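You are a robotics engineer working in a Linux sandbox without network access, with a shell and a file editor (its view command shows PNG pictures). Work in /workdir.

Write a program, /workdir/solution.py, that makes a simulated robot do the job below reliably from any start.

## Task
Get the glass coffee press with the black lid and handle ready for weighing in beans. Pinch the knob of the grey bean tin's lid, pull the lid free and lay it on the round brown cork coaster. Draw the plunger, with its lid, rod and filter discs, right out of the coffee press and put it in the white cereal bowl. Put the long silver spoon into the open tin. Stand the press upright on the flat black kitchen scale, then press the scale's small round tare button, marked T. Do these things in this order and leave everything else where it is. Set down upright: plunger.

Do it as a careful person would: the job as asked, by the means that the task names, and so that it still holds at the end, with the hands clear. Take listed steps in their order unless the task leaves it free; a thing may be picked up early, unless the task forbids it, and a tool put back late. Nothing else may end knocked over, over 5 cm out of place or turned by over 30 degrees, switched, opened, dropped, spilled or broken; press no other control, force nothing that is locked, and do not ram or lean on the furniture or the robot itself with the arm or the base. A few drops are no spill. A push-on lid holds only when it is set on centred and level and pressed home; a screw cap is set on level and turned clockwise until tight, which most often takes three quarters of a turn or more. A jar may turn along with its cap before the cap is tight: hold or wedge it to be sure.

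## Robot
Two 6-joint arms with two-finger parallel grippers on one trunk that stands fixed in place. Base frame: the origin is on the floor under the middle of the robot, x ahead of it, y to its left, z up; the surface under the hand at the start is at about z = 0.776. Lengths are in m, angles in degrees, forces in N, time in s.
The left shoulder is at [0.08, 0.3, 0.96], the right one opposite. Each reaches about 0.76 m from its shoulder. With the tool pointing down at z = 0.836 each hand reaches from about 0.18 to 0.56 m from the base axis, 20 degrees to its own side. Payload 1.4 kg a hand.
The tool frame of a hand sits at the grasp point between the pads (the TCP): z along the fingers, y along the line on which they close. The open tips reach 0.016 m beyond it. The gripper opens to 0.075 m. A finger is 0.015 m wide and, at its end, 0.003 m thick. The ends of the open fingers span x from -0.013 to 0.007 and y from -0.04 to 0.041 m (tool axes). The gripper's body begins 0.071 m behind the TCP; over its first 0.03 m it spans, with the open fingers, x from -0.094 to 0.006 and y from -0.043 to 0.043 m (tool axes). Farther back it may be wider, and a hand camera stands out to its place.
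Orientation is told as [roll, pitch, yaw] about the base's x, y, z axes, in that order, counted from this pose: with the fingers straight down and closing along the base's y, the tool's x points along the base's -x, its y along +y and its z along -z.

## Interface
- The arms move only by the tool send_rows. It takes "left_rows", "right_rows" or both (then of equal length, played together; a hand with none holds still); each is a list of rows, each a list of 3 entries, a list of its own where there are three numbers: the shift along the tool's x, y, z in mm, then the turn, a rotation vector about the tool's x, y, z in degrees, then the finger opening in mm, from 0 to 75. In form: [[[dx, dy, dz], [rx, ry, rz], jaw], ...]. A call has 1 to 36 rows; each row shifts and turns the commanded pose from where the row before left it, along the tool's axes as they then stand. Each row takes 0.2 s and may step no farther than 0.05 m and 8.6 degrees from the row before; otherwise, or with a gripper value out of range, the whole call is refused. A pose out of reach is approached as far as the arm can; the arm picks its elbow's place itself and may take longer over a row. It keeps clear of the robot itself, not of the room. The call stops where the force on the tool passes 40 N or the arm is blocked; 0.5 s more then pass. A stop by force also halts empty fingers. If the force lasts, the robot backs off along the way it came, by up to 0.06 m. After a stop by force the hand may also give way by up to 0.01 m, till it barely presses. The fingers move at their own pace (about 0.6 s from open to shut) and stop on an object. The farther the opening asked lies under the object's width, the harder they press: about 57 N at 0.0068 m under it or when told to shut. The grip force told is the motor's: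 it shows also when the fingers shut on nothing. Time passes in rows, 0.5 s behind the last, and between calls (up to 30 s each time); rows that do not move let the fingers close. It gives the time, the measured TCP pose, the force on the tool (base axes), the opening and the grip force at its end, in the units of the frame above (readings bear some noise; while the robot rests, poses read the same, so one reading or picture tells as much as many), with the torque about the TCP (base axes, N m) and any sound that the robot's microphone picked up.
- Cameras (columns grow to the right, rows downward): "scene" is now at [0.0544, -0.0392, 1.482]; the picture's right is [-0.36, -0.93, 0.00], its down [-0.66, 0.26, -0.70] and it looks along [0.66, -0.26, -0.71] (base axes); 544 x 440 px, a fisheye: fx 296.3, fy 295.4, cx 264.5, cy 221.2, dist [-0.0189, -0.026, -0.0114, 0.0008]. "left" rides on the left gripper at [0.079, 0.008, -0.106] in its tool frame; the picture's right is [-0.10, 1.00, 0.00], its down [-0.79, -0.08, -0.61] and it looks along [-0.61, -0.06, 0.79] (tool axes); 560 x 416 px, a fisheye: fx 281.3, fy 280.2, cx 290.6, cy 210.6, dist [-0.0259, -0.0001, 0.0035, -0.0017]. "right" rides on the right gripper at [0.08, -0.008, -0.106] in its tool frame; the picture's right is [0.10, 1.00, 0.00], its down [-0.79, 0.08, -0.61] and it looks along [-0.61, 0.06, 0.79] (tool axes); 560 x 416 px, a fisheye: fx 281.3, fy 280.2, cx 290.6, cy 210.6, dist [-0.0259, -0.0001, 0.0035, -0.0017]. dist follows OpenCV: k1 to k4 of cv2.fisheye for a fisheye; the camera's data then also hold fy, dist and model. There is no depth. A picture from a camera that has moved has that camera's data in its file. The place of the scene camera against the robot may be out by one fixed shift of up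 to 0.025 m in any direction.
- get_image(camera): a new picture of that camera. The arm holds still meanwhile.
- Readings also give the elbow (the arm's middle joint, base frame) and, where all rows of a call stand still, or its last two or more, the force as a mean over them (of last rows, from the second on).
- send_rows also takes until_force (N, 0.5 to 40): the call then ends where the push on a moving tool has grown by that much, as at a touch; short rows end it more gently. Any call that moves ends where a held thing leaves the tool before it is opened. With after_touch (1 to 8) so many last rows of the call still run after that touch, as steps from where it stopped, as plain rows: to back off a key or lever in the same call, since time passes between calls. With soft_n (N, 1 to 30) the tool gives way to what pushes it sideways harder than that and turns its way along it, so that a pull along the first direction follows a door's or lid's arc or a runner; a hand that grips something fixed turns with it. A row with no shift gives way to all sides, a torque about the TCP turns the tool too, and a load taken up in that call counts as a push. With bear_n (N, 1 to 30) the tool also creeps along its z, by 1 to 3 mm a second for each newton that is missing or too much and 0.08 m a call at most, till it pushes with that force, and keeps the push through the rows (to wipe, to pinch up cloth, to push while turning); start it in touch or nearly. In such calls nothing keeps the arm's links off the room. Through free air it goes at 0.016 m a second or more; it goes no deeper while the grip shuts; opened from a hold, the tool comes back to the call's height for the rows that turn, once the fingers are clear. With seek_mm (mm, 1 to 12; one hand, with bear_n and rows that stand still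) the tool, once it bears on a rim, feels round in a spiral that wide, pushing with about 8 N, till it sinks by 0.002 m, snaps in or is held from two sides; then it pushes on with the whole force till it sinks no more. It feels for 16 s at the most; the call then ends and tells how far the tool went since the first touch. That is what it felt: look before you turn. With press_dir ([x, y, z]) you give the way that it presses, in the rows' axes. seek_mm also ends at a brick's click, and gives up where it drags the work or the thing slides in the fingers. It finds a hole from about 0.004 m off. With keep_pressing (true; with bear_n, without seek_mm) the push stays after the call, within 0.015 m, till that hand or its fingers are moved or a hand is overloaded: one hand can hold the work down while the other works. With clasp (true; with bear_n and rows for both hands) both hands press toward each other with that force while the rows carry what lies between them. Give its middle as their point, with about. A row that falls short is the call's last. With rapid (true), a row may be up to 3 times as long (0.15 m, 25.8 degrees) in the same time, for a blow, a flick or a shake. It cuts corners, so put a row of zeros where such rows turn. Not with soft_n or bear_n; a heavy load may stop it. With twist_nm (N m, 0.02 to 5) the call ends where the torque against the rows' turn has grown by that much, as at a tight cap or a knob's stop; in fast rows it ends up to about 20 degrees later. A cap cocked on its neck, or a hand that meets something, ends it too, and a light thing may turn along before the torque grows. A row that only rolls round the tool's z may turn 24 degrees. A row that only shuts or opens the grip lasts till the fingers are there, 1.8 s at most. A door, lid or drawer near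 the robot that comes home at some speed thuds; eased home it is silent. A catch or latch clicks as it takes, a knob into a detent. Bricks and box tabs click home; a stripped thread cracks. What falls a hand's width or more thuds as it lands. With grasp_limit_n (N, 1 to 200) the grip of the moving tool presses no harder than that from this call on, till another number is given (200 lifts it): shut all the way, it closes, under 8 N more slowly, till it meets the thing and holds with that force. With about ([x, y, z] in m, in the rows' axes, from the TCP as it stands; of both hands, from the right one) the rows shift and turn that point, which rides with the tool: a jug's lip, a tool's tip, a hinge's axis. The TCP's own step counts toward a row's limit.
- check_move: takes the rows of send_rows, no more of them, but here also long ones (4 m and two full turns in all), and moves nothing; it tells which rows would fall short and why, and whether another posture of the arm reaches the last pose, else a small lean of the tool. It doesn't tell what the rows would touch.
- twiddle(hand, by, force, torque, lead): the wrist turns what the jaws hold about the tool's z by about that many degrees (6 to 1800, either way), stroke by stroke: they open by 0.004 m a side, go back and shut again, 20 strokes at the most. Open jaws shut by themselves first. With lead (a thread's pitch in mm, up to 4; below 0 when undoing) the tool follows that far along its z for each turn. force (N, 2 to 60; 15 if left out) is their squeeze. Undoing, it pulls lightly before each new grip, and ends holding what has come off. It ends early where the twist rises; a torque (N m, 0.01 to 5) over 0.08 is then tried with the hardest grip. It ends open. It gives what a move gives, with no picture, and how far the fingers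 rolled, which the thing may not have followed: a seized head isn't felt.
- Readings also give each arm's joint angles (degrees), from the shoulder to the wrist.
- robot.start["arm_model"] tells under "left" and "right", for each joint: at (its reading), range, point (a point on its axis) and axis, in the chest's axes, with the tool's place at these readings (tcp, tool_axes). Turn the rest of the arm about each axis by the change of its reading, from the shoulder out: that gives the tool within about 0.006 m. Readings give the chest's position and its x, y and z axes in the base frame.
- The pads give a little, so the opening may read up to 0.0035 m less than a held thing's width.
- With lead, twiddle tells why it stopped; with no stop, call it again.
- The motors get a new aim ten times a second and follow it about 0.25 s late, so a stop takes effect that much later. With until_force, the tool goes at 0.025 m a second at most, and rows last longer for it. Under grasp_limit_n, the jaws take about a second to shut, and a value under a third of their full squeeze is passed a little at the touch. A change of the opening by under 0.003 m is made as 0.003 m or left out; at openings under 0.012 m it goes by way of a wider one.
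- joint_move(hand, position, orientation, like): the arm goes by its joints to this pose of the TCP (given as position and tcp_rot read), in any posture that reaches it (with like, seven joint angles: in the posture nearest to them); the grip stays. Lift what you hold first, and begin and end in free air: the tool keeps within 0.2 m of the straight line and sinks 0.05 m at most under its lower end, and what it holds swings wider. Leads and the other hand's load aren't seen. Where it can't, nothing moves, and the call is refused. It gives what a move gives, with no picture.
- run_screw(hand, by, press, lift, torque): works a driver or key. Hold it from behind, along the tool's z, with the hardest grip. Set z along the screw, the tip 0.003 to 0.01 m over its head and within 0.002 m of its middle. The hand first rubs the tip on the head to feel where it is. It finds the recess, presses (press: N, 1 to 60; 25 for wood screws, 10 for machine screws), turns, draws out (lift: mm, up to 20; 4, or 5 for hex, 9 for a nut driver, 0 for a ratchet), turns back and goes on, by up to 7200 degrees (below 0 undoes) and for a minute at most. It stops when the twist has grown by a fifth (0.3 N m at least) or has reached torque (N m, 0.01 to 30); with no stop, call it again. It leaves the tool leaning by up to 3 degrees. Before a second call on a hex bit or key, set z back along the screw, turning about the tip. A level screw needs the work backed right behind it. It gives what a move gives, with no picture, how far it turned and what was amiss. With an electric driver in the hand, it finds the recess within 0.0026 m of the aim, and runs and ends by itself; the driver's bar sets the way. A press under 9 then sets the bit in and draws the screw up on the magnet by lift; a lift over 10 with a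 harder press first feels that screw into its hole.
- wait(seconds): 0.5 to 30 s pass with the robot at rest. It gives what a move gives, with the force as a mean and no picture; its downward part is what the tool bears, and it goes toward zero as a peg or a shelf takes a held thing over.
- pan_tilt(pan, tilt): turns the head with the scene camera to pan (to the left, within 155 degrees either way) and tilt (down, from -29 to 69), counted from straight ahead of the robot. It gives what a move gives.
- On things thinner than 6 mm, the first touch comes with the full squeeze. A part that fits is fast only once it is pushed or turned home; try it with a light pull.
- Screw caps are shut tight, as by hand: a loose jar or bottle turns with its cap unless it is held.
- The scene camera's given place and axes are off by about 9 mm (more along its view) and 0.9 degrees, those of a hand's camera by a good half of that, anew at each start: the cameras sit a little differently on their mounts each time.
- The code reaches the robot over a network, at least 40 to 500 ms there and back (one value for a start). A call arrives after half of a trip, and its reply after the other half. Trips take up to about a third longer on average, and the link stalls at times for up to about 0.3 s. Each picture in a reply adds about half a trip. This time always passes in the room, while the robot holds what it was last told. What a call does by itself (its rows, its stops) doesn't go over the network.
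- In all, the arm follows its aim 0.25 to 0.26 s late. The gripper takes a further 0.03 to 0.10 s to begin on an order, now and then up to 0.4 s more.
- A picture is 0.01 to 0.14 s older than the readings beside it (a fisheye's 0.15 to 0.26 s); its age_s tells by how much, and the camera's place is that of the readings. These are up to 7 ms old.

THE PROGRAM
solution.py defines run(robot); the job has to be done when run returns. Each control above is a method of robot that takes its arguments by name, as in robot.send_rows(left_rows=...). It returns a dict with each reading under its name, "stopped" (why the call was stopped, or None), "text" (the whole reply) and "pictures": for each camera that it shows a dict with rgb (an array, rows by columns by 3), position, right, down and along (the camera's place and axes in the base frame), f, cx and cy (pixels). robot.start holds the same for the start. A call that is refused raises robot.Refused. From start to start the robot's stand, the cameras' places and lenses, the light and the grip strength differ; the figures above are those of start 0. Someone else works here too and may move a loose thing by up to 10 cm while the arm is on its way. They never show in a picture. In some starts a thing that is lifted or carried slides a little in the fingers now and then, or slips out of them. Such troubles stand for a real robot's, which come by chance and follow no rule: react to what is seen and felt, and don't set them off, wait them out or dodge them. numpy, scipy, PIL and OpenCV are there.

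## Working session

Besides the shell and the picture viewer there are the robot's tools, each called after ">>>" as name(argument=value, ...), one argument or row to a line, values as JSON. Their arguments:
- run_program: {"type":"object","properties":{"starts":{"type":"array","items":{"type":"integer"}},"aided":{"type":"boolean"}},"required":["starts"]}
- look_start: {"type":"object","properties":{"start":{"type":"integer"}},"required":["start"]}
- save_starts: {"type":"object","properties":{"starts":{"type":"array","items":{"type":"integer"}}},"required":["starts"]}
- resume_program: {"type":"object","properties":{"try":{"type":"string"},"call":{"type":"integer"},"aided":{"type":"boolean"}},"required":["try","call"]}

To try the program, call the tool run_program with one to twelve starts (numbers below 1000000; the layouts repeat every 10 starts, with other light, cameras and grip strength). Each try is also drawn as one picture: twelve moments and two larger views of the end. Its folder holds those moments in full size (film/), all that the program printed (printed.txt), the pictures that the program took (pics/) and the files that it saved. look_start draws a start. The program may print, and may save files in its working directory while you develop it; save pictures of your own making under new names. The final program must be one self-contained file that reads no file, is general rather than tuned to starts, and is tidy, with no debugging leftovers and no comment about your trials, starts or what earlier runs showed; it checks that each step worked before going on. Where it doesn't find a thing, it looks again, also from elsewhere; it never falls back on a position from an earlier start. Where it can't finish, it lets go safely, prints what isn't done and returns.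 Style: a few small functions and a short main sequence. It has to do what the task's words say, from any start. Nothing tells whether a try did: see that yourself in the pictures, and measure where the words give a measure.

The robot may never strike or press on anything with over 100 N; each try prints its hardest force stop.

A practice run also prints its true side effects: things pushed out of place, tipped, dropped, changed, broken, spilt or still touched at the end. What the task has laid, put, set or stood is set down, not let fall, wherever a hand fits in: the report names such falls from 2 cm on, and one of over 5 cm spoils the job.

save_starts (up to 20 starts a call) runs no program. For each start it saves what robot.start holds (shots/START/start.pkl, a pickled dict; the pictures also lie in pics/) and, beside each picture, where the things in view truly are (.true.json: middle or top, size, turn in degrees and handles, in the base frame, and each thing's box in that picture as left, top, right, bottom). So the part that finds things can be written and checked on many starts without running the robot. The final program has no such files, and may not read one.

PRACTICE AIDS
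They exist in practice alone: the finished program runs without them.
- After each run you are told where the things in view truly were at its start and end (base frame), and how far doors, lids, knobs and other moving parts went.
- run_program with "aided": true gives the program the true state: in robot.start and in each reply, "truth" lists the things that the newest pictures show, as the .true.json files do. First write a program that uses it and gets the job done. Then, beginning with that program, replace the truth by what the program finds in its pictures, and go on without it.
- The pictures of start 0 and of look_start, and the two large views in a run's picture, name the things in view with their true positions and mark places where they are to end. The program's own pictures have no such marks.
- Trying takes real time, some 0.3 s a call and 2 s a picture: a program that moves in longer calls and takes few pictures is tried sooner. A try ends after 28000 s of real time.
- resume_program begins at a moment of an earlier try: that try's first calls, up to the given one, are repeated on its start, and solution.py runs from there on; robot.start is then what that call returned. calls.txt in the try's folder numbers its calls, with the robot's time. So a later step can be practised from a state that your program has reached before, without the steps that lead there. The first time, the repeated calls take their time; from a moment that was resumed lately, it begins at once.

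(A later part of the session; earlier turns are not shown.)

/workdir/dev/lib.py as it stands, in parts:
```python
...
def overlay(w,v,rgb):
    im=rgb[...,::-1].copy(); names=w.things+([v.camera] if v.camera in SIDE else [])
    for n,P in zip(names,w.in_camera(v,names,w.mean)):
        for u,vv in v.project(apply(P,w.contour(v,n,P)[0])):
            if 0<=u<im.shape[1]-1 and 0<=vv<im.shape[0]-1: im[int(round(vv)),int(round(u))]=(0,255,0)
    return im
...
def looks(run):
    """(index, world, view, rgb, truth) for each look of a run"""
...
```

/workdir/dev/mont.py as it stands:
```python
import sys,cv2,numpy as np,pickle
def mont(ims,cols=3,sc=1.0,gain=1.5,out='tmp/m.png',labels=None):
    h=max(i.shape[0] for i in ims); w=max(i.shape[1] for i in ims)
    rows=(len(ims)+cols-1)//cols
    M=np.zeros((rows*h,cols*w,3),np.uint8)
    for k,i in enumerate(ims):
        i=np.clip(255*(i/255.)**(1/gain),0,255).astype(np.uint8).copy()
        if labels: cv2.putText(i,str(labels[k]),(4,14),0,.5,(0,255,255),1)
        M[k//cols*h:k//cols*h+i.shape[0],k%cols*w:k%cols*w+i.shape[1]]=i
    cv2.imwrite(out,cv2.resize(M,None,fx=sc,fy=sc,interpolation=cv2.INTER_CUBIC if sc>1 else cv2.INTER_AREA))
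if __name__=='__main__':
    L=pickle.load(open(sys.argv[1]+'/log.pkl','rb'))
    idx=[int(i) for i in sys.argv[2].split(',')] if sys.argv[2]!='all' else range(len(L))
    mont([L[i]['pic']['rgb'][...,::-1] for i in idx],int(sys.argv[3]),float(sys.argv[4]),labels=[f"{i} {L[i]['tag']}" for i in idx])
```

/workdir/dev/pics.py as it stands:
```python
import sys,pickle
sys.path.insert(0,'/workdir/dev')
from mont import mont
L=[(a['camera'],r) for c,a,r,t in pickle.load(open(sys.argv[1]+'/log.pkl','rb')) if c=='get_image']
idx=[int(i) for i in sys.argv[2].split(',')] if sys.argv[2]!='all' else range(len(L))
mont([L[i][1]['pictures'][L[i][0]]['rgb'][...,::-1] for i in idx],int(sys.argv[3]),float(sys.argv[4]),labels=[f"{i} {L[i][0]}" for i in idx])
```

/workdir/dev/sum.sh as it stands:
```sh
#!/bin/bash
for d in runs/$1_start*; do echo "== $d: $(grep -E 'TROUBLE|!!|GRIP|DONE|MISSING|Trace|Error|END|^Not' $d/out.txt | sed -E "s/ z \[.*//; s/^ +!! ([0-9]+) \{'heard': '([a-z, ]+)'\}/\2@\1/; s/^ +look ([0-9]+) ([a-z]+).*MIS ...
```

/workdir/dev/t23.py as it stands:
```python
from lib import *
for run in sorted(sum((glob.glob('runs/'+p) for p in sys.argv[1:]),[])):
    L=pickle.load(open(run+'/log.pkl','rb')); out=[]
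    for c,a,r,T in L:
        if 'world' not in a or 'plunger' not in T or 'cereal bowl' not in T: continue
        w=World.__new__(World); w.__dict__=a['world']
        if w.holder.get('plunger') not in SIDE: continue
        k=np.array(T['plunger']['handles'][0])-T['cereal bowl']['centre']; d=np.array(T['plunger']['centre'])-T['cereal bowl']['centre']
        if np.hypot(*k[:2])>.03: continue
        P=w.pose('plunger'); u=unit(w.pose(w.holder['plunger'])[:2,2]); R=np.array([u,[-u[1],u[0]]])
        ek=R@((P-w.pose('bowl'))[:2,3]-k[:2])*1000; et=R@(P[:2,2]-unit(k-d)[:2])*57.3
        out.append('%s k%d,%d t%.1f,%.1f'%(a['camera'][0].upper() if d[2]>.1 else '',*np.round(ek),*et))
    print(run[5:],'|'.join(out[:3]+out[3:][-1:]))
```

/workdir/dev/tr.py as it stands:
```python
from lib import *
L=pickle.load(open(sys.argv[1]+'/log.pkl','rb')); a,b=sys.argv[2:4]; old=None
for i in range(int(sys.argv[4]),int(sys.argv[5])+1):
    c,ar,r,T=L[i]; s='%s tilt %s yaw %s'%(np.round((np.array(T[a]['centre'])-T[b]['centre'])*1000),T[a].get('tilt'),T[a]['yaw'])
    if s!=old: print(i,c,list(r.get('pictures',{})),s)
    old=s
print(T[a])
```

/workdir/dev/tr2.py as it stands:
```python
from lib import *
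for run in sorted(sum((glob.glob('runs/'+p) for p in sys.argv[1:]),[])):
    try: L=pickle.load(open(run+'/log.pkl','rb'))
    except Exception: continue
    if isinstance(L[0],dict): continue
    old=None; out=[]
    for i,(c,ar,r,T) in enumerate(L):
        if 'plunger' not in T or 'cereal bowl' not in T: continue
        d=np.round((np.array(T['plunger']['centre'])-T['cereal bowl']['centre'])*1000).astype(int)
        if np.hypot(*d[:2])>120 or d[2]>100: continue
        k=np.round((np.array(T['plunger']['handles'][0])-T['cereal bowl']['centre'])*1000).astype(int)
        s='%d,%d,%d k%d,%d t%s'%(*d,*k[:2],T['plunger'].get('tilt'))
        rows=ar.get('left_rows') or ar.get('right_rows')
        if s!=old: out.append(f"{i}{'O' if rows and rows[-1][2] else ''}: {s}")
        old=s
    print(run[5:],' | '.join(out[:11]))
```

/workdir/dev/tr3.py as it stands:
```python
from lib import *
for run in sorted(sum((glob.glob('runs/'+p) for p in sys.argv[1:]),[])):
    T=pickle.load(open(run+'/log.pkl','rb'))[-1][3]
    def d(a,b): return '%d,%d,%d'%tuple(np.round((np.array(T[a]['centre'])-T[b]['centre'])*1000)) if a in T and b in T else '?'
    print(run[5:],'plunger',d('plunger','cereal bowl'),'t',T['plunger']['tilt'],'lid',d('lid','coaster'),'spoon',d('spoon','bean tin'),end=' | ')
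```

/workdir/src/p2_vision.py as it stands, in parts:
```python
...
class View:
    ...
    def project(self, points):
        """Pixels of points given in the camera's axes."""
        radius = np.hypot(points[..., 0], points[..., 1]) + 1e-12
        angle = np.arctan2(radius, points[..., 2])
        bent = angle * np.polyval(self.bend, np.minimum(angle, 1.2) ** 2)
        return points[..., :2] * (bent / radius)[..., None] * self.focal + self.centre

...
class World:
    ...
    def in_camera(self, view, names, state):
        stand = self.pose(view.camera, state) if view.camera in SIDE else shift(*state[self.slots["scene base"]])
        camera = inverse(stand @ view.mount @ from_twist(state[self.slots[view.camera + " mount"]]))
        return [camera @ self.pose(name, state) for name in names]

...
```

>>> run_program(
  starts=[16,54,103,66,84,94,95,12],
  aided=true,
)

```text
start 16: the program ran to its end; ended at 458 s after 274 calls; force stops 0; side effects: none; picture: runs/026_start16/film.png
truly, at the start (base frame, m): bean tin middle [0.435, 0.138, 0.815], turned -91.0 degrees; plunger middle [0.43, -0.082, 0.893], turned -91.0 degrees; cereal bowl middle [0.456, -0.262, 0.804], turned -91.0 degrees; spoon middle [0.518, 0.267, 0.779], turned -91.0 degrees; coffee press middle [0.429, -0.108, 0.856], turned -91.0 degrees; kitchen scale pan top [0.669, -0.017, 0.788], turned -91.0 degrees; kitchen scale tare button middle [0.564, -0.07, 0.789], slid to -0.0 (shut 0.0, open 0.002); coaster middle [0.352, 0.26, 0.773], turned -91.0 degrees; lid middle [0.435, 0.138, 0.868], turned -91.0 degrees; mug middle [0.45, -0.512, 0.817], turned -151.0 degrees; top cutlery unit drawer middle [0.522, -0.407, 0.651], slid to 0.0 (shut 0.0, open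 0.437); kettle middle [0.658, -0.429, 0.884], turned -111.0 degrees; kettle lid middle [0.668, -0.403, 0.984], turned to -0.0 degrees (shut 0.0, open 82.0); kettle base middle [0.669, -0.4, 0.781], turned -111.0 degrees; mug middle [0.386, -0.699, 0.817], turned -91.0 degrees; kitchen scale middle [0.651, -0.016, 0.779], turned -91.0 degrees
truly, at the end (base frame, m): bean tin middle [0.435, 0.138, 0.815], turned -91.0 degrees; plunger middle [0.495, -0.376, 0.815], turned -57.0 degrees; cereal bowl middle [0.454, -0.262, 0.804], turned -91.0 degrees; spoon middle [0.518, 0.267, 0.779], turned -91.0 degrees; coffee press middle [0.429, -0.108, 0.856], turned -91.0 degrees; kitchen scale pan top [0.669, -0.017, 0.788], turned -91.0 degrees; mug middle [0.451, -0.512, 0.817], turned -151.0 degrees; mug middle [0.386, -0.699, 0.817], turned -91.0 degrees; lid middle [0.352, 0.259, 0.798], turned -82.0 degrees; microwave door middle [0.477, -0.792, 0.911], turned to 0.0 degrees (shut 0.0, open 100.0); coaster middle [0.353, 0.26, 0.773], turned -91.0 degrees; kettle switch middle [0.559, -0.417, 0.808], turned to 0.0 degrees (shut 0.0, open 14.0)
truly, parts that move: kitchen scale tare button slides from 0 (shut) to 2 (open) mm: -0 at the start, -0 to -0 on the way, -0 at the end; top cutlery unit drawer slides from 0 (shut) to 437 (open) mm: 0 at the start, 0 to 0 on the way, 0 at the end; kettle lid turns from 0 (shut) to 82 (open) degrees: -0 at the start, -0 to -0 on the way, -0 at the end; microwave door turns from 0 (shut) to 100 (open) degrees: 0 at the start, 0 to 0 on the way, 0 at the end; kettle switch turns from 0 (shut) to 14 (open) degrees: 0 at the start, 0 to 0 on the way, 0 at the end

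start 54: the program ran to its end; ended at 321 s after 168 calls; force stops 0; side effects: none; picture: runs/026_start54/film.png
truly, at the start (base frame, m): bean tin middle [0.594, -0.144, 0.828], turned -90.0 degrees; plunger middle [0.595, -0.364, 0.906], turned -90.0 degrees; cereal bowl middle [0.626, -0.544, 0.817], turned -90.0 degrees; spoon middle [0.674, -0.014, 0.792], turned -90.0 degrees; coffee press middle [0.595, -0.391, 0.869], turned -90.0 degrees; kitchen scale pan top [0.833, -0.294, 0.801], turned -90.0 degrees; lid middle [0.594, -0.144, 0.881], turned -90.0 degrees; coaster middle [0.509, -0.025, 0.786], turned -90.0 degrees; clear plastic bag middle [0.692, 0.385, 0.784], its own corners [[0.544, 0.528, 0.785], [0.585, 0.206, 0.784], [0.841, 0.238, 0.786], [0.8, 0.56, 0.785]], 100% lying open; kitchen scale middle [0.815, -0.294, 0.792], turned -90.0 degrees; saucer middle [0.623, 0.651, 0.793], turned -10.0 degrees
truly, at the end (base frame, m): bean tin middle [0.588, -0.148, 0.828], turned -89.0 degrees; plunger middle [0.626, -0.545, 0.9], turned -100.0 degrees; cereal bowl middle [0.626, -0.544, 0.817], turned -90.0 degrees; spoon middle [0.587, -0.118, 0.859], turned -109.0 degrees; coffee press middle [0.826, -0.323, 0.887], turned -100.0 degrees; kitchen scale pan top [0.833, -0.294, 0.801], turned -90.0 degrees; kitchen scale tare button middle [0.729, -0.349, 0.802], slid to -0.0 (shut 0.0, open 0.002)
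truly, parts that move: kitchen scale tare button slides from 0 (shut) to 2 (open) mm: -0 at the start, -0 to 1.6 on the way, -0 at the end; kettle switch turns from 0 (shut) to 14 (open) degrees: 0 at the start, 0 to 0 on the way, 0 at the end; kettle lid turns from 0 (shut) to 82 (open) degrees: -0 at the start, -0 to -0 on the way, -0 at the end; top cutlery unit drawer slides from 0 (shut) to 437 (open) mm: 0 at the start, 0 to 0 on the way, 0 at the end; second cutlery unit drawer slides from 0 (shut) to 437 (open) mm: 0 at the start, 0 to 0 on the way, 0 at the end

start 103: the program ran to its end; ended at 87 s after 53 calls; force stops 0; side effects: none; picture: runs/026_start103/film.png
truly, at the start (base frame, m): bean tin middle [0.491, 0.282, 0.826], turned -51.0 degrees; plunger middle [0.631, 0.112, 0.905], turned -51.0 degrees; cereal bowl middle [0.768, -0.008, 0.815], turned -51.0 degrees; spoon middle [0.471, 0.434, 0.79], turned -51.0 degrees; coffee press middle [0.648, 0.092, 0.868], turned -51.0 degrees; kitchen scale pan top [0.77, 0.317, 0.799], turned -51.0 degrees; kitchen scale tare button middle [0.725, 0.209, 0.8], slid to -0.0 (shut 0.0, open 0.002); clear plastic bag middle [0.232, 0.755, 0.782], its own corners [[0.028, 0.772, 0.783], [0.263, 0.548, 0.783], [0.441, 0.734, 0.784], [0.206, 0.959, 0.783]], 100% lying open; coaster middle [0.349, 0.321, 0.784], turned -51.0 degrees; saucer middle [0.011, 0.917, 0.792], turned 29.0 degrees; lid middle [0.491, 0.282, 0.879], turned -51.0 degrees
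truly, at the end (base frame, m): bean tin middle [0.492, 0.282, 0.826], turned -50.0 degrees; plunger middle [0.631, 0.112, 0.905], turned -51.0 degrees; cereal bowl middle [0.768, -0.008, 0.815], turned -51.0 degrees; spoon middle [0.471, 0.434, 0.79], turned -51.0 degrees; coffee press middle [0.648, 0.092, 0.868], turned -51.0 degrees; kitchen scale pan top [0.77, 0.317, 0.799], turned -51.0 degrees; lid middle [0.35, 0.322, 0.809], turned -40.0 degrees; coaster middle [0.35, 0.321, 0.784], turned -51.0 degrees; clear plastic bag middle [0.232, 0.755, 0.782], its own corners [[0.028, 0.772, 0.783], [0.263, 0.548, 0.783], [0.441, 0.734, 0.784], [0.206, 0.959, 0.783]], 100% lying open
truly, parts that move: kitchen scale tare button slides from 0 (shut) to 2 (open) mm: -0 at the start, -0 to -0 on the way, -0 at the end

start 66: the program ran to its end; ended at 543 s after 254 calls; force stops 2, the hardest at 40 N; side effects: none; picture: runs/026_start66/film.png
truly, at the start (base frame, m): bean tin middle [0.578, -0.165, 0.828], turned -91.0 degrees; plunger middle [0.573, -0.385, 0.906], turned -91.0 degrees; cereal bowl middle [0.599, -0.565, 0.817], turned -91.0 degrees; spoon middle [0.661, -0.037, 0.792], turned -91.0 degrees; coffee press middle [0.573, -0.412, 0.869], turned -91.0 degrees; kitchen scale pan top [0.813, -0.32, 0.801], turned -91.0 degrees; lid middle [0.578, -0.165, 0.881], turned -91.0 degrees; coaster middle [0.496, -0.043, 0.786], turned -91.0 degrees; clear plastic bag middle [0.689, 0.362, 0.783], its own corners [[0.545, 0.509, 0.785], [0.578, 0.185, 0.784], [0.834, 0.211, 0.785], [0.802, 0.534, 0.785]], 100% lying open; kitchen scale middle [0.795, -0.32, 0.792], turned -91.0 degrees; saucer middle [0.626, 0.63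, 0.793], turned -11.0 degrees
truly, at the end (base frame, m): bean tin middle [0.566, -0.184, 0.828], turned -96.0 degrees; plunger middle [0.601, -0.567, 0.899], turned -99.0 degrees; cereal bowl middle [0.601, -0.566, 0.817], turned -92.0 degrees; spoon middle [0.587, -0.162, 0.86], turned -128.0 degrees; coffee press middle [0.8, -0.344, 0.887], turned -100.0 degrees; kitchen scale pan top [0.813, -0.32, 0.801], turned -91.0 degrees; kitchen scale tare button middle [0.708, -0.373, 0.802], slid to -0.0 (shut 0.0, open 0.002)
truly, parts that move: kitchen scale tare button slides from 0 (shut) to 2 (open) mm: -0 at the start, -0 to 2 on the way, -0 at the end; kettle switch turns from 0 (shut) to 14 (open) degrees: 0 at the start, 0 to 0 on the way, 0 at the end; kettle lid turns from 0 (shut) to 82 (open) degrees: -0 at the start, -0 to -0 on the way, -0 at the end; top cutlery unit drawer slides from 0 (shut) to 437 (open) mm: 0 at the start, 0 to 0 on the way, 0 at the end; second cutlery unit drawer slides from 0 (shut) to 437 (open) mm: 0 at the start, 0 to 0 on the way, 0 at the end

start 84: the program ran to its end; ended at 1165 s after 455 calls; force stops 0; side effects: none; picture: runs/026_start84/film.png
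truly, at the start (base frame, m): bean tin middle [0.594, -0.144, 0.828], turned -90.0 degrees; plunger middle [0.595, -0.364, 0.906], turned -90.0 degrees; cereal bowl middle [0.626, -0.544, 0.817], turned -90.0 degrees; spoon middle [0.674, -0.014, 0.792], turned -90.0 degrees; coffee press middle [0.595, -0.391, 0.869], turned -90.0 degrees; kitchen scale pan top [0.833, -0.294, 0.801], turned -90.0 degrees; lid middle [0.594, -0.144, 0.881], turned -90.0 degrees; coaster middle [0.509, -0.025, 0.786], turned -90.0 degrees; clear plastic bag middle [0.692, 0.385, 0.783], its own corners [[0.544, 0.528, 0.785], [0.585, 0.206, 0.784], [0.841, 0.238, 0.785], [0.8, 0.56, 0.785]], 100% lying open; saucer middle [0.623, 0.651, 0.793], turned -10.0 degrees; kitchen scale middle [0.815, -0.294, 0.792], turned -90.0 degrees
truly, at the end (base frame, m): bean tin middle [0.595, -0.145, 0.828], turned -90.0 degrees; plunger middle [0.626, -0.547, 0.899], turned -96.0 degrees; cereal bowl middle [0.626, -0.545, 0.817], turned -89.0 degrees; spoon middle [0.582, -0.117, 0.861], turned -82.0 degrees; coffee press middle [0.595, -0.391, 0.869], turned -90.0 degrees; kitchen scale pan top [0.833, -0.294, 0.801], turned -90.0 degrees; kitchen scale tare button middle [0.729, -0.349, 0.802], slid to -0.0 (shut 0.0, open 0.002)
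truly, parts that move: kitchen scale tare button slides from 0 (shut) to 2 (open) mm: -0 at the start, -0 to -0 on the way, -0 at the end; kettle switch turns from 0 (shut) to 14 (open) degrees: 0 at the start, 0 to 0 on the way, 0 at the end; kettle lid turns from 0 (shut) to 82 (open) degrees: -0 at the start, -0 to -0 on the way, -0 at the end; top cutlery unit drawer slides from 0 (shut) to 437 (open) mm: 0 at the start, 0 to 0 on the way, 0 at the end

start 94: the program ran to its end; ended at 319 s after 166 calls; force stops 0; side effects: none; picture: runs/026_start94/film.png
truly, at the start (base frame, m): bean tin middle [0.594, -0.144, 0.827], turned -90.0 degrees; plunger middle [0.595, -0.364, 0.905], turned -90.0 degrees; cereal bowl middle [0.626, -0.544, 0.816], turned -90.0 degrees; spoon middle [0.674, -0.014, 0.791], turned -90.0 degrees; coffee press middle [0.595, -0.391, 0.868], turned -90.0 degrees; kitchen scale pan top [0.833, -0.294, 0.8], turned -90.0 degrees; lid middle [0.594, -0.144, 0.88], turned -90.0 degrees; coaster middle [0.509, -0.025, 0.785], turned -90.0 degrees; clear plastic bag middle [0.692, 0.385, 0.783], its own corners [[0.544, 0.528, 0.784], [0.585, 0.206, 0.783], [0.841, 0.238, 0.785], [0.8, 0.56, 0.784]], 100% lying open; saucer middle [0.623, 0.651, 0.792], turned -10.0 degrees; kitchen scale middle [0.815, -0.294, 0.791], turned -90.0 degrees
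truly, at the end (base frame, m): bean tin middle [0.59, -0.15, 0.827], turned -92.0 degrees; plunger middle [0.627, -0.546, 0.898], turned -100.0 degrees; cereal bowl middle [0.625, -0.544, 0.816], turned -90.0 degrees; spoon middle [0.591, -0.119, 0.859], turned -110.0 degrees; coffee press middle [0.826, -0.322, 0.886], turned -100.0 degrees; kitchen scale pan top [0.833, -0.294, 0.8], turned -90.0 degrees; kitchen scale tare button middle [0.729, -0.349, 0.801], slid to -0.0 (shut 0.0, open 0.002)
truly, parts that move: kitchen scale tare button slides from 0 (shut) to 2 (open) mm: -0 at the start, -0 to 2 on the way, -0 at the end; kettle switch turns from 0 (shut) to 14 (open) degrees: 0 at the start, 0 to 0 on the way, 0 at the end; kettle lid turns from 0 (shut) to 82 (open) degrees: -0 at the start, -0 to -0 on the way, -0 at the end; top cutlery unit drawer slides from 0 (shut) to 437 (open) mm: 0 at the start, 0 to 0 on the way, 0 at the end; second cutlery unit drawer slides from 0 (shut) to 437 (open) mm: 0 at the start, 0 to 0 on the way, 0 at the end

start 95: the program ran to its end; ended at 1217 s after 457 calls; force stops 0; side effects: none; picture: runs/026_start95/film.png
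truly, at the start (base frame, m): bean tin middle [0.591, -0.162, 0.827], turned -91.0 degrees; plunger middle [0.586, -0.382, 0.906], turned -91.0 degrees; cereal bowl middle [0.612, -0.563, 0.816], turned -91.0 degrees; spoon middle [0.674, -0.034, 0.791], turned -91.0 degrees; coffee press middle [0.585, -0.409, 0.869], turned -91.0 degrees; kitchen scale pan top [0.825, -0.317, 0.8], turned -91.0 degrees; lid middle [0.591, -0.162, 0.88], turned -91.0 degrees; coaster middle [0.508, -0.04, 0.785], turned -91.0 degrees; clear plastic bag middle [0.702, 0.365, 0.783], its own corners [[0.558, 0.511, 0.785], [0.591, 0.188, 0.784], [0.847, 0.214, 0.785], [0.815, 0.537, 0.784]], 100% lying open; saucer middle [0.64, 0.632, 0.793], turned -11.0 degrees; kitchen scale middle [0.807, -0.317, 0.791], turned -91.0 degrees
truly, at the end (base frame, m): bean tin middle [0.591, -0.162, 0.827], turned -92.0 degrees; plunger middle [0.612, -0.563, 0.899], turned -109.0 degrees; cereal bowl middle [0.612, -0.563, 0.816], turned -91.0 degrees; spoon middle [0.653, -0.148, 0.792], turned -100.0 degrees; coffee press middle [0.585, -0.409, 0.869], turned -91.0 degrees; kitchen scale pan top [0.825, -0.317, 0.8], turned -91.0 degrees; kitchen scale tare button middle [0.72, -0.37, 0.802], slid to -0.0 (shut 0.0, open 0.002)
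truly, parts that move: kitchen scale tare button slides from 0 (shut) to 2 (open) mm: -0 at the start, -0 to -0 on the way, -0 at the end; kettle switch turns from 0 (shut) to 14 (open) degrees: 0 at the start, 0 to 0 on the way, 0 at the end; kettle lid turns from 0 (shut) to 82 (open) degrees: -0 at the start, -0 to -0 on the way, -0 at the end; top cutlery unit drawer slides from 0 (shut) to 437 (open) mm: 0 at the start, 0 to 0 on the way, 0 at the end

start 12: the program ran to its end; ended at 534 s after 226 calls; force stops 0; side effects: none; picture: runs/026_start12/film.png
truly, at the start (base frame, m): bean tin middle [0.252, 0.597, 0.828], turned -4.0 degrees; plunger middle [0.471, 0.58, 0.906], turned -4.0 degrees; cereal bowl middle [0.653, 0.597, 0.817], turned -4.0 degrees; spoon middle [0.129, 0.687, 0.792], turned -4.0 degrees; coffee press middle [0.498, 0.578, 0.869], turned -4.0 degrees; kitchen scale pan top [0.42, 0.823, 0.801], turned -4.0 degrees; kitchen scale tare button middle [0.467, 0.715, 0.802], slid to -0.0 (shut 0.0, open 0.002); lid middle [0.252, 0.597, 0.881], turned -4.0 degrees; coaster middle [0.126, 0.522, 0.786], turned -4.0 degrees; kitchen scale middle [0.418, 0.805, 0.792], turned -4.0 degrees
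truly, at the end (base frame, m): bean tin middle [0.25, 0.598, 0.828], turned -5.0 degrees; plunger middle [0.655, 0.597, 0.899], turned -7.0 degrees; cereal bowl middle [0.653, 0.596, 0.817], turned -4.0 degrees; spoon middle [0.266, 0.621, 0.859], turned -114.0 degrees; coffee press middle [0.446, 0.817, 0.887], turned -15.0 degrees; kitchen scale pan top [0.42, 0.823, 0.801], turned -4.0 degrees; kitchen scale tare button middle [0.467, 0.715, 0.802], slid to -0.0 (shut 0.0, open 0.002); lid middle [0.125, 0.532, 0.811], turned -45.0 degrees; coaster middle [0.126, 0.532, 0.786], turned -4.0 degrees
truly, parts that move: kitchen scale tare button slides from 0 (shut) to 2 (open) mm: -0 at the start, -0 to 2 on the way, -0 at the end; kettle switch turns from 0 (shut) to 14 (open) degrees: 0 at the start, 0 to 0 on the way, 0 at the end; kettle lid turns from 0 (shut) to 82 (open) degrees: -0 at the start, -0 to -0 on the way, -0 at the end; top cutlery unit drawer slides from 0 (shut) to 437 (open) mm: 0 at the start, 0 to 0 on the way, 0 at the end; second cutlery unit drawer slides from 0 (shut) to 437 (open) mm: 0 at the start, 0 to 0 on the way, 0 at the end
```

```bash
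cd /workdir && dev/sum.sh 023 | cut -c1-600; OMP_NUM_THREADS=1 python3 dev/tr3.py '023*'
```

```text
== runs/023_start*: grep: runs/023_start*/out.txt: No such file or directory
```

```bash
cd /workdir && sed -i "s/ | cut -c1-190/ | sed -E 's\/^ +!! ([0-9]+) .*stopped.*\/!!\\\\1\/; s\/; the commanded.*\/\/; s\/TROUBLE\/T:\/' | uniq | cut -c1-120/" dev/sum.sh; dev/sum.sh 026 | cut -c1-700; OMP_NUM_THREADS=1 python3 dev/tr3.py '026*'; echo; OMP_NUM_THREADS=1 python3 dev/tr2.py '026_start16'; OMP_NUM_THREADS=1 python3 dev/t23.py '026*'
```

```text
== runs/026_start103: l pop@16 [lid] T: no arm reaches both the plunger and the bowl Not done (no arm reaches both the plunger and the bowl): standing the plunger in the bowl; putting the spoon in the tin; END cpu 16 
== runs/026_start12: l pop@24 [lid] miss9scene l miss20scene [plunger] miss21scene l miss32scene T: can't find the spoon [spoon] l [press] miss58scene click@220 [tare] END cpu 76 
== runs/026_start16: l pop@18 miss5scene [lid] r !!49 T: stopped in row 10 (right hand): the held thing left the tool T: the plunger slipped r miss21right miss22scene miss23scene miss24scene miss25scene miss26scene miss27scene miss28scene miss29scene miss30scene miss34scene miss35scene miss36scene T: can't find the plunger miss37scene miss38scene miss39scene miss40scene r T: the fingers missed the plunger r T: the fingers missed the plunger r T: the fingers missed the plunger r T: the fingers missed the plunger Not done (the fingers missed the plunger): standing the plunger in the bowl; putting the spoon in the tin; standing the  END cpu 40 
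== runs/026_start54: r pop@16 [lid] r [plunger] l [spoon] r [press] click@163 [tare] END cpu 29 
== runs/026_start66: r pop@16 [lid] r [plunger] l !!97 T: stopped in row 1 (left hand): the force on the tool passed its limit at 40 N (the readings are from after the stop) l !!130 T: stopped in row 10 (left hand): the force on the tool passed its limit at 40 N (the readings are from after the stop) l T: the spoon isn't where it was l miss59scene [spoon] r [press] click@249 [tare] END cpu 83 
== runs/026_start84: r pop@16 [lid] r [plunger] l T: can't find the spoon Not done (can't find the spoon): putting the spoon in the tin; standing the press on the scale; taring the scale END cpu 330 
== runs/026_start94: r pop@17 snap@18 pop@19 [lid] r [plunger] l [spoon] r [press] click@161 [tare] END cpu 29 
== runs/026_start95: r pop@16 [lid] r [plunger] l T: can't find the spoon Not done (can't find the spoon): putting the spoon in the tin; standing the press on the scale; taring the scale END cpu 330 
026_start103 plunger -137,120,90 t 0 lid 0,1,25 spoon -21,152,-36 | 026_start12 plunger 2,1,82 t 2 lid -1,0,25 spoon 16,23,31 | 026_start16 plunger 41,-114,11 t 87 lid -1,-1,25 spoon 83,129,-36 | 026_start54 plunger 0,-1,83 t 1 lid 0,2,25 spoon -1,30,31 | 026_start66 plunger 0,-1,82 t 1 lid 0,3,25 spoon 21,22,32 | 026_start84 plunger 0,-2,82 t 2 lid 2,3,25 spoon -13,28,33 | 026_start94 plunger 2,-2,82 t 3 lid 1,2,25 spoon 1,31,32 | 026_start95 plunger 0,0,83 t 1 lid 2,3,25 spoon 62,14,-35 | 
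026_start16 76: 5,-4,87 k5,-5 t1 | 77: 7,-2,84 k9,-4 t2 | 78: 6,-2,84 k8,-4 t2 | 79: 6,-2,82 k15,-4 t6 | 81: 2,-2,83 k10,-5 t5 | 83: -3,-2,86 k1,-5 t3 | 85: -4,-2,86 k-1,-4 t2 | 87: -4,-2,86 k-2,-4 t2 | 89O: 85,-31,56 k134,-31 t148
026_start103 
026_start12 L k-8,4 t-0.4,0.1|S k-8,4 t-0.4,0.1| k-7,3 t0.0,-0.3| k-7,2 t0.5,0.1
026_start16 R k1,4 t-0.6,1.0|S k-6,6 t-0.1,0.9| k-2,5 t-0.4,-0.9| k-2,6 t-1.4,-0.9
026_start54 R k-4,3 t0.4,0.0|S k-3,0 t0.4,0.0| k-4,2 t0.9,0.5| k-4,2 t1.4,0.4
026_start66 R k-7,8 t0.5,0.7|S k-6,4 t0.5,0.8| k-4,2 t0.4,0.7| k-5,2 t0.3,0.7
026_start84 R k-7,3 t0.1,0.4|S k-6,2 t0.1,0.3| k-5,1 t0.6,0.4| k-5,1 t0.3,0.3
026_start94 R k-7,1 t0.8,0.7|S k-5,2 t0.8,0.6| k-6,1 t0.4,-0.2| k-7,3 t0.8,0.8
026_start95 R k-4,4 t0.4,-0.1|S k-4,1 t0.4,-0.0| k-3,3 t0.6,0.3| k-4,1 t0.3,-0.1
```

```bash
cd /workdir && export OMP_NUM_THREADS=1; awk '/GRIP plunger/{c++} c>=1 && c<=2' runs/026_start16/out.txt | head -52 | sed -E 's/ (tin|coaster|scale|lid):[^)]*\)//g' | cut -c1-170; python3 dev/tr.py runs/026_start16 plunger 'coffee press' 40 70 | cut -c1-100; python3 dev/pics.py runs/026_start16 13,14,15,17,20,21 3 0.8
```

```text
GRIP plunger right z [-0.41  0.71 -0.57] cpu 17
    . reach 42 r 76.0 err [-1  1  2] 0.3 lag [ 0.1  0.3 -0.7  0.8 -0.1 -0.1] Fz 2.5 w 0.0601 q [ 32 -30 124  31  92   1]
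  look 9 right right:0.92/109 plunger:0.89/78(-5,0,1) 
    . reach 44 r 78.6 err [ 0  0 -1] 0.2 lag [ 0.2 -0.4  0.5  0.5  0.4  0.3] Fz 0.0 w 0.0601 q [ 30  -9 122  14  90  -1]
  look 10 right right:0.82/109 plunger:0.80/86(-4,0,1) 
    . move 46 r 82.0 err [2 1 1] 0.4 lag [ 0.1 -0.4  0.2  0.2  0.1 -0.2] Fz -0.6 w 0.0601 q [ 30   0 119   7  90  -1]
    . settle 46 r 82.0 err [2 1 1] 0.4 lag [ 0.1 -0.4  0.2  0.2  0.1 -0.2] Fz -0.6 w 0.0601 q [ 30   0 119   7  90  -1]
    . set_jaw 47 r 83.8 0 lag [ 0.2 -0.4  0.3  0.1  0.2 -0.2] Fz -0.2 w 0.0298 q [ 30   0 119   6  90  -1]
    . bear 48 r 84.9 1.3 lag [ 0.1 -0.1  0.7  1.2  0.  -0.2] Fz -1.7 w 0.0298 q [ 30   0 119   6  90  -1]
    !! 49 {'stopped': 'stopped in row 10 (right hand): the held thing left the tool; the commanded pose is now the measured one'}
TROUBLE stopped in row 10 (right hand): the held thing left the tool; the commanded pose is now the measured one
    . set_jaw 50 r 89.3 0 lag [ 0.   0.4  0.4  1.2 -0.   0. ] Fz 0.0 w 0.0 q [ 30  -2 109  17  90  -1]
    . set_jaw 52 r 92.0 12.5 lag [-0.   0.1  0.1  1.2  0.  -0.1] Fz -1.1 w 0.013 q [ 30  -2 109  18  90  -1]
    . set_jaw 53 r 93.5 16 lag [ 0.  -0.   0.2  1.1  0.1 -0. ] Fz 0.7 w 0.016 q [ 30  -2 109  18  90  -1]
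    . set_jaw 54 r 95.2 60 lag [ 0.   0.   0.2  1.1 -0.  -0.1] Fz 0.6 w 0.0599 q [ 30  -2 109  18  90  -1]
    . move 55 r 97.9 err [-3 -3 -7] 2.0 lag [ 0.   1.  -0.4  1.   0.1  0. ] Fz 0.6 w 0.0599 q [ 30 -10 111  26  90  -1]
  released lid(-5,3,1) press(-3,0,1 y1) scale(-5,-1,1 y0) tin(-5,1,1) coaster(-5,3,1) bowl(-6,-5,1)
TROUBLE the plunger slipped
  look 11 scene press:0.76/173(-4,-1,1 y0) bowl:0.88/79(-4,-4,1) 
  locate plunger True press plunger:0.99/23(-4,0,1) 
  not yet plunger
GRIP plunger right z [-0.41  0.71 -0.57] cpu 18
    . reach 62 r 108.5 err [-1  1  2] 0.5 lag [-0.2  0.3 -0.6  0.7 -0.7  0.2] Fz 2.1 w 0.0599 q [ 31 -26 122  29  91   0]
  look 12 right right:0.83/110 plunger:0.94/73(-4,0,1) 
    . reach 64 r 111.0 err [ 1 -2 -1] 0.6 lag [ 0.1 -0.3 -0.6  0.7  0.1  0.3] Fz 2.6 w 0.0599 q [ 30 -10 123  12  92  -1]
  look 13 right right:0.85/110 plunger:0.89/86(-3,0,1) 
    . move 66 r 113.9 err [-1  0 -2] 0.4 lag [-0.2 -0.6  0.7  0.7 -0.4 -0.3] Fz -0.5 w 0.0599 q [ 31  -1 121   5  92   0]
    . settle 66 r 113.9 err [-1  0 -2] 0.4 lag [-0.2 -0.6  0.7  0.7 -0.4 -0.3] Fz -0.5 w 0.0599 q [ 31  -1 121   5  92   0]
    . set_jaw 67 r 115.6 0 lag [-0.2 -0.5  0.5  0.6 -0.3 -0.1] Fz -0.5 w 0.0295 q [ 31  -1 121   5  92   0]
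    . bear 68 r 116.7 1.3 lag [-0.2 -0.   0.9  1.6 -0.5 -0.2] Fz -1.2 w 0.0295 q [ 31   0 121   5  92   0]
    . move 69 r 123.5 err [ 0  0 -2] 0.3 lag [-0.3 -0.1  0.9  0.8 -0.5 -0.3] Fz -4.8 w 0.0297 q [31  3 76 47 92  0]
    . set_jaw 70 r 125.0 0 lag [-0.3 -0.1  0.9  0.8 -0.5 -0.3] Fz -5.1 w 0.0297 q [31  3 76 47 92  0]
  look 14 right plunger:0.83/112(-6,-1,1) 
    . reach 72 r 130.5 err [ 0 -1  1] 0.4 lag [ 0.2  0.9 -0.1  1.8 -0.1 -0.3] Fz 2.4 w 0.0302 q [  7  -9 112  23  96   3]
  look 15 right plunger:0.10/110w0.11(-3,-2,16) 
  look 16 scene press:0.83/174(-4,-1,1 y0) bowl:0.74/79(-4,-5,1) plunger:0.69/55(-10,0,11) 
    . move 75 r 132.8 err [2 0 0] 0.2 lag [0.1 0.3 0.4 2.  0.2 0.3] Fz -1.9 w 0.0302 q [  6  -7 110  23  96   2]
    . move 76 r 136.0 err [0 1 2] 0.5 lag [-0.2 -0.3 -0.5  2.3 -0.6  0.1] Fz 2.7 w 0.0302 q [  6  -7 124   9  95   2]
    . settle 76 r 136.0 err [0 1 2] 0.5 lag [-0.2 -0.3 -0.5  2.3 -0.6  0.1] Fz 2.7 w 0.0302 q [  6  -7 124   9  95   2]
    . move 77 r 137.7 err [ 6  2 16] 2.7 lag [-0.1 -1.1 -1.1  1.  -0.7 -0.2] Fz 6.3 w 0.0302 q [  7  -7 126   4  95   2]
    . bear 78 r 139.1 -2.5 lag [-0.2 -2.1 -2.2 -2.6 -0.5 -0.1] Fz 8.7 w 0.0302 q [  7  -6 126   4  95   2]
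    . bed_in 79 r 146.4 None lag [-0.1 -1.2 -1.4 -5.  -0.2  0.2] Fz 4.4 w 0.0302 q [  7  -6 127   2  96   2]
  look 17 right plunger:0.65/106(-5,2,-2 t6/6) 
  look 18 right plunger:0.67/108(-5,3,-2 t5/5) 
  look 19 right plunger:0.66/107(-4,3,-3 t3/3) 
  look 20 right plunger:0.66/108(-3,2,-3 t2/2) 
    . bear 87 r 153.2 0.0 lag [-0.4  0.1 -1.  -4.7  0.1 -0.3] Fz 1.7 w 0.0302 q [  8 -11 131   1  97   3]
    . set_jaw 89 r 156.3 30.700000000000003 lag [-0.1 -0.  -0.  -0.2  0.  -0.1] Fz 0.4 w 0.0302 q [  8 -11 131   1  97   3]
    . set_jaw 90 r 157.8 34.2 lag [-0.1 -0.  -0.  -0.2 -0.  -0.1] Fz -0.2 w 0.0342 q [  8 -11 131   1  97   3]
    . set_jaw 91 r 159.5 60 lag [-0.1 -0.  -0.  -0.2  0.  -0.1] Fz 0.0 w 0.0602 q [  8 -11 131   1  97   3]
    . move 92 r 162.2 err [0 0 2] 0.2 lag [-0.3  0.6 -0.9 -0.2 -0.6 -0.5] Fz 0.8 w 0.0602 q [  9 -21 133   9  98   3]
  released lid(-4,2,1) press(-4,-1,1 y0) scale(-3,-1,1 y0) tin(-4,1,0) coaster(-3,2,1) bowl(-2,-5,1) plunger(-43,109,71 t0/87)
40 send_rows [] [ 1. 26. 37.] tilt 0 yaw -91.0
49 send_rows [] [ 2. 26. 37.] tilt 0 yaw -88.0
67 send_rows [] [ 2. 24. 37.] tilt 0 yaw -88.0
68 send_rows [] [ 3. 25. 37.] tilt 0 yaw -88.0
69 send_rows [] [  4.  28. 214.] tilt 0 yaw -88.0
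{'name': 'plunger', 'centre': [0.433, -0.08, 1.07], 'size': [0.098, 0.098, 0.202], 'yaw': -88.0, 'ti
```

View /workdir/tmp/m.png

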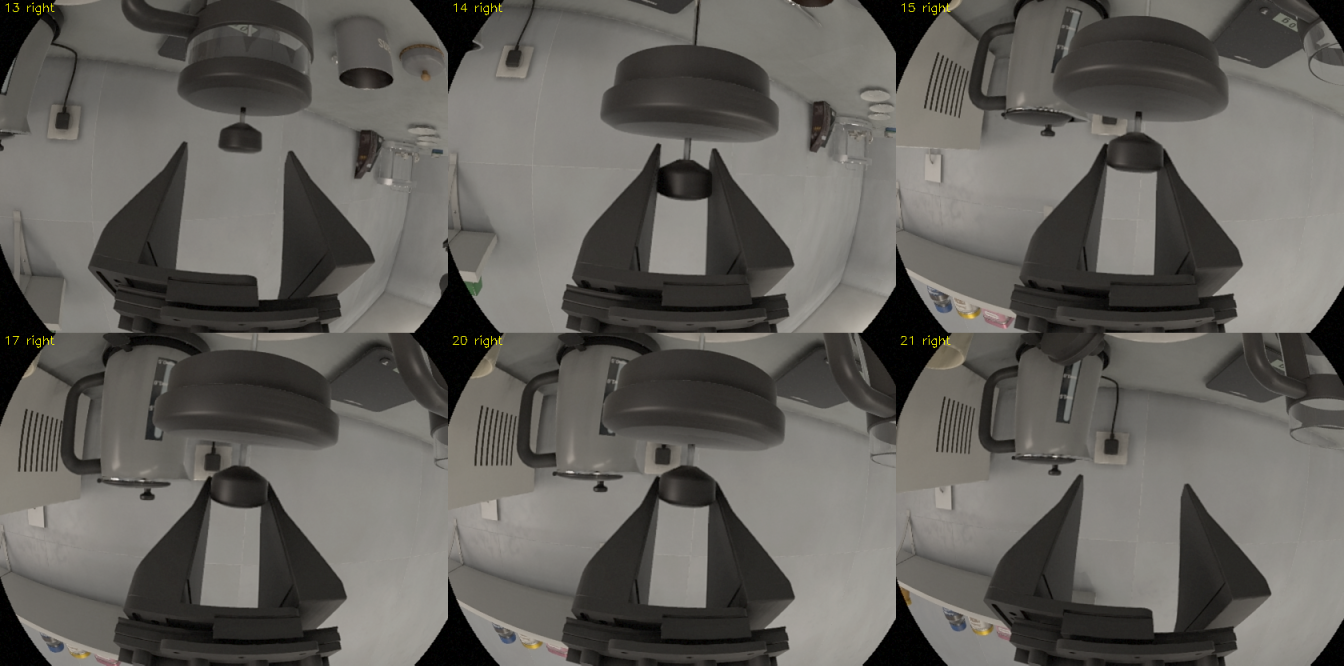

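```bash
cd /workdir && export OMP_NUM_THREADS=1; for s in 95 66; do awk '/GRIP spoon/{c++} c>=1' runs/026_start$s/out.txt | head -27 | grep -v search | sed -E 's/ (coaster|scale|lid|press|bowl|plunger):?[^ ]*\([^)]*\)//g' | cut -c1-170; done; cat dev/t18.py
```

```text
GRIP spoon left z [ 0.34  0.54 -0.77] cpu 26
    . reach 92 l 176.2 err [-1 -1  0] 0.2 lag [-0.1 -0.8  0.9  0.1  0.2 -0.3] Fz 0.3 w 0.032 q [ 22  44  78  19  85 110]
  look 25 left left:0.85/115 
  spoon True 0.81 (-1,-6,-2 y-3)
    . reach 94 l 178.6 err [ 3 -1  3] 0.8 lag [ 0.1 -0.5  0.3 -0.7  0.1  0.4] Fz 0.2 w 0.032 q [ 22  63  56  18  81 104]
  look 26 left left:0.68/115 
  spoon True 0.84 (0,-6,-2 y-3)
    . move 96 l 181.9 err [ 5  3 16] 1.2 lag [-0.6 -1.9  0.2 -0.1 -0.5 -0.7] Fz 3.1 w 0.032 q [ 22  77  34  26  82 103]
    . bear 97 l 183.2 -2.5 lag [-0.6 -2.7 -1.2 -2.1 -1.1  0.2] Fz 8.1 w 0.032 q [ 22  77  34  27  82 104]
    . set_jaw 99 l 189.0 0 lag [-0.6 -6.2  1.6 -6.2 -1.9  0.4] Fz 9.4 w 0.0017 q [ 22  84  21  33  81 104]
    . bear 100 l 190.3 0.3 lag [-0.3 -2.4 -2.2 -2.8 -1.   0.2] Fz 8.4 w 0.0017 q [ 22  87  17  34  81 104]
    . move 101 l 192.7 err [ -8   6 -29] 3.2 lag [-0.   0.9 -1.4 -1.7 -0.8  0.4] Fz -1.4 w 0.0017 q [ 21  84  18  39  81 104]
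    . set_jaw 102 l 194.2 0 lag [-0.   0.8 -1.2 -1.9 -0.8  0.4] Fz -0.3 w 0.0017 q [ 21  84  18  39  81 104]
  look 27 left  
    . reach 104 l 200.5 err [ 0  0 -9] 1.0 lag [-0.2  1.5 -0.4  1.2 -0.2  0.2] Fz -0.4 w 0.0017 q [ 36  48  69 -16  87  39]
  look 28 left 
  look 29 scene tin:0.72/53(-1,-4,-2) 
    . move 107 l 203.0 err [ 0 -1 -8] 1.0 lag [-0.1  1.5 -0.7  1.5 -0.1 -0.5] Fz -1.4 w 0.0017 q [ 37  47  70 -18  87  40]
    . move 108 l 207.2 err [ 8 -7 42] 6.7 lag [ 0.1 -1.7 -1.7 -3.2  0.2  0.6] Fz 4.2 w 0.0017 q [ 36  54  77 -39  87  41]
    . settle 111 l 211.1 err [ 6 -6 36] 7.6 lag [  0.2  -4.1  -2.1 -11.2  -0.1   3.4] Fz 8.0 w 0.002 q [ 37  54  78 -42  87  41]
    . move 112 l 214.0 err [ 9 -7 51] 8.4 lag [ 0.2 -2.2 -1.  -5.9 -0.2  1.5] Fz 3.4 w 0.002 q [ 36  55  77 -43  87  41]
    . bear 113 l 215.1 0.0 lag [ 0.2 -2.3 -1.3 -6.  -0.2  1.6] Fz 3.5 w 0.002 q [ 37  55  77 -42  87  41]
    . set_jaw 115 l 218.8 12.5 lag [ 0.1 -0.2 -0.1 -0.   0.1  0.1] Fz 1.5 w 0.0129 q [ 37  55  77 -42  87  41]
    . set_jaw 116 l 220.3 16 lag [ 0.1 -0.2 -0.1 -0.   0.   0.1] Fz 1.0 w 0.016 q [ 37  55  77 -42  87  41]
    . set_jaw 117 l 222.0 32 lag [ 0.1 -0.2 -0.1 -0.   0.   0.1] Fz 0.2 w 0.032 q [ 37  55  77 -42  87  41]
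    . move 118 l 224.8 err [ 0  0 -5] 0.6 lag [ 0.3  1.1 -0.6  0.7  0.6  0. ] Fz -2.5 w 0.032 q [ 36  46  94 -50  87  41]
  released tin(0,-4,-2) spoon(-51,1,80 y-20 t59/17)
GRIP spoon left z [ 0.17  0.56 -0.81] cpu 24
    . reach 90 l 181.4 err [-3 -2  0] 0.3 lag [ 0.1 -1.2  1.7 -0.2 -0.2 -0.3] Fz -0.6 w 0.0324 q [ 26  44  73  27  95 111]
  look 24 left left:0.84/118 
  spoon True 0.82 (7,7,-4 y0)
    . reach 92 l 184.0 err [-2 -1  2] 0.2 lag [ 0.4 -1.2  0.9 -0.2  0.4  0.4] Fz 0.3 w 0.0324 q [ 25  64  52  30  94 110]
  look 25 left left:0.81/117 
  spoon True 0.84 (7,7,-4 y0)
    . move 94 l 187.4 err [0 1 9] 0.4 lag [ 0.1 -2.3  2.1 -0.9 -0.4 -0.3] Fz 3.5 w 0.0324 q [ 25  76  34  34  94 111]
    . bear 95 l 188.8 -2.5 lag [ 0.1 -3.2  0.6 -2.4 -0.7 -0. ] Fz 5.8 w 0.0324 q [ 25  77  34  35  94 111]
    !! 97 {'stopped': 'stopped in row 1 (left hand): the force on the tool passed its limit at 40 N (the readings are from after the stop); the commanded pose is now the 
TROUBLE stopped in row 1 (left hand): the force on the tool passed its limit at 40 N (the readings are from after the stop); the commanded pose is now the measured one
  look 26 scene tin:0.74/95(8,0,-3) 
  not yet spoon
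  look 27 right right:0.60/108 tin:0.73/59(9,0,-3) 
  look 28 right right:0.64/107 tin:0.74/95(9,0,-3) 
  look 29 right right:0.52/107 tin:0.77/95(9,0,-4) 
  look 30 right right:0.50/108 tin:0.61/64(9,0,-4) 
  spoon False 0.58 (-4,12,-5 y21 t0/14)
  look 31 left left:0.75/120 
  look 32 left left:0.76/121 tin:0.62/39(8,0,-3) 
  look 33 left left:0.76/120 tin:0.63/95(8,0,-4) 
from lib import *
A=[];B=[]
for r in sorted(sum((glob.glob('runs/'+p) for p in sys.argv[1:]),[])):
    z=[]
    for n,w,v,rgb,T in looks(r):
        if v.camera=='scene' and w.holder.get('lid')=='coaster' and not any(w.riders(h) for h in SIDE):
            ticks = np.linspace(-0.04, 0.04, 41)
            st = cv2.morphologyEx(patch(w, v, "tin", ticks, ticks, 0.09), cv2.MORPH_TOPHAT, np.ones((11, 11)))
            (A if w.holder.get('spoon')=='tin' else B).append(np.percentile(st[np.hypot(*np.meshgrid(ticks, ticks)) < 0.032], 97))
        if v.camera in SIDE and w.holder.get('press')=='scale' and v.opening[v.camera]<.005:
            ticks = np.linspace(-0.027, 0.027, 55)
            ink = np.ptp(patch(w, v, "scale", ticks, np.linspace(-0.093, -0.077, 17), 0.018), axis=0)
            z.append('%.2f/%.2f'%(ink[abs(ticks) > 0.02].mean(),ink[abs(ticks) < 0.016].mean()))
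    if z: print(r[5:],*z)
print('in',np.percentile(A,[0,10,50,100]).round(2),'out',np.percentile(B,[0,50,90,100]).round(2))
```

```bash
cd /workdir && export OMP_NUM_THREADS=1; python3 dev/tr.py runs/026_start95 spoon 'bean tin' 94 118 | cut -c1-100 | head -14; cat > dev/t24.py <<'E'
from lib import *
ims=[]
for spec in sys.argv[1:]:
    run,idx=spec.split(':'); idx=[int(i) for i in idx.split(',')]
    for n,w,v,rgb,T in looks('runs/'+run):
        if n in idx:
            im=overlay(w,v,rgb)
            if v.camera=='scene':
                u,t=v.project(w.in_camera(v,['tin'],w.mean)[0][:3,3]).astype(int); im=cv2.resize(cv2.getRectSubPix(rgb[...,::-1].copy(),(140,104),(float(u),float(t-20))),(560,416),interpolation=cv2.INTER_CUBIC)
            cv2.putText(im,'%s %d'%(run,n),(2,14),0,.5,(0,255,255)); ims.append(cv2.resize(im,None,fx=.8,fy=.8,interpolation=cv2.INTER_AREA))
while len(ims)%3: ims.append(0*ims[0])
cv2.imwrite('tmp/m.png',np.vstack([np.hstack(ims[i:i+3]) for i in range(0,len(ims),3)]))
E
grep -n -A4 "released.*spoon" runs/026_start84/out.txt | grep look | cut -c1-60 | head -3; python3 dev/t24.py 026_start95:26,27,28,29 026_start84:30,31
```

```text
94 send_rows [] [ 82. 128. -36.] tilt 0 yaw -91.0
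99 send_rows [] [ 81. 127. -32.] tilt 54 yaw -106.0
100 send_rows [] [ 83. 126. -32.] tilt 53 yaw -106.0
101 send_rows [] [ 69. 131. -31.] tilt 57 yaw -106.0
104 send_rows [] [ 22.  14. 143.] tilt 60 yaw -90.0
107 send_rows [] [ 19.  13. 149.] tilt 59 yaw -89.0
108 send_rows [] [ 29.   4. 108.] tilt 57 yaw -82.0
109 send_rows [] [ 28.   5. 107.] tilt 57 yaw -81.0
111 send_rows [] [ 28.   5. 106.] tilt 57 yaw -81.0
112 send_rows [] [ 30.   3. 104.] tilt 57 yaw -81.0
113 send_rows [] [ 31.   3. 103.] tilt 57 yaw -81.0
114 send_rows [] [ 31.   3. 103.] tilt 57 yaw -80.0
115 send_rows [] [ 30. -16.  68.] tilt 65 yaw -72.0
116 send_rows [] [ 38. -31.  36.] tilt 63 yaw -70.0
118-  look 30 left left:0.68/115 lid:0.61/36(8,5,-1) plunger
119-  look 31 scene lid:0.71/133(8,5,-1) plunger:0.82/100(8,
121-  look 32 right right:0.67/122 plunger:0.79/88(8,0,-1 t2
```

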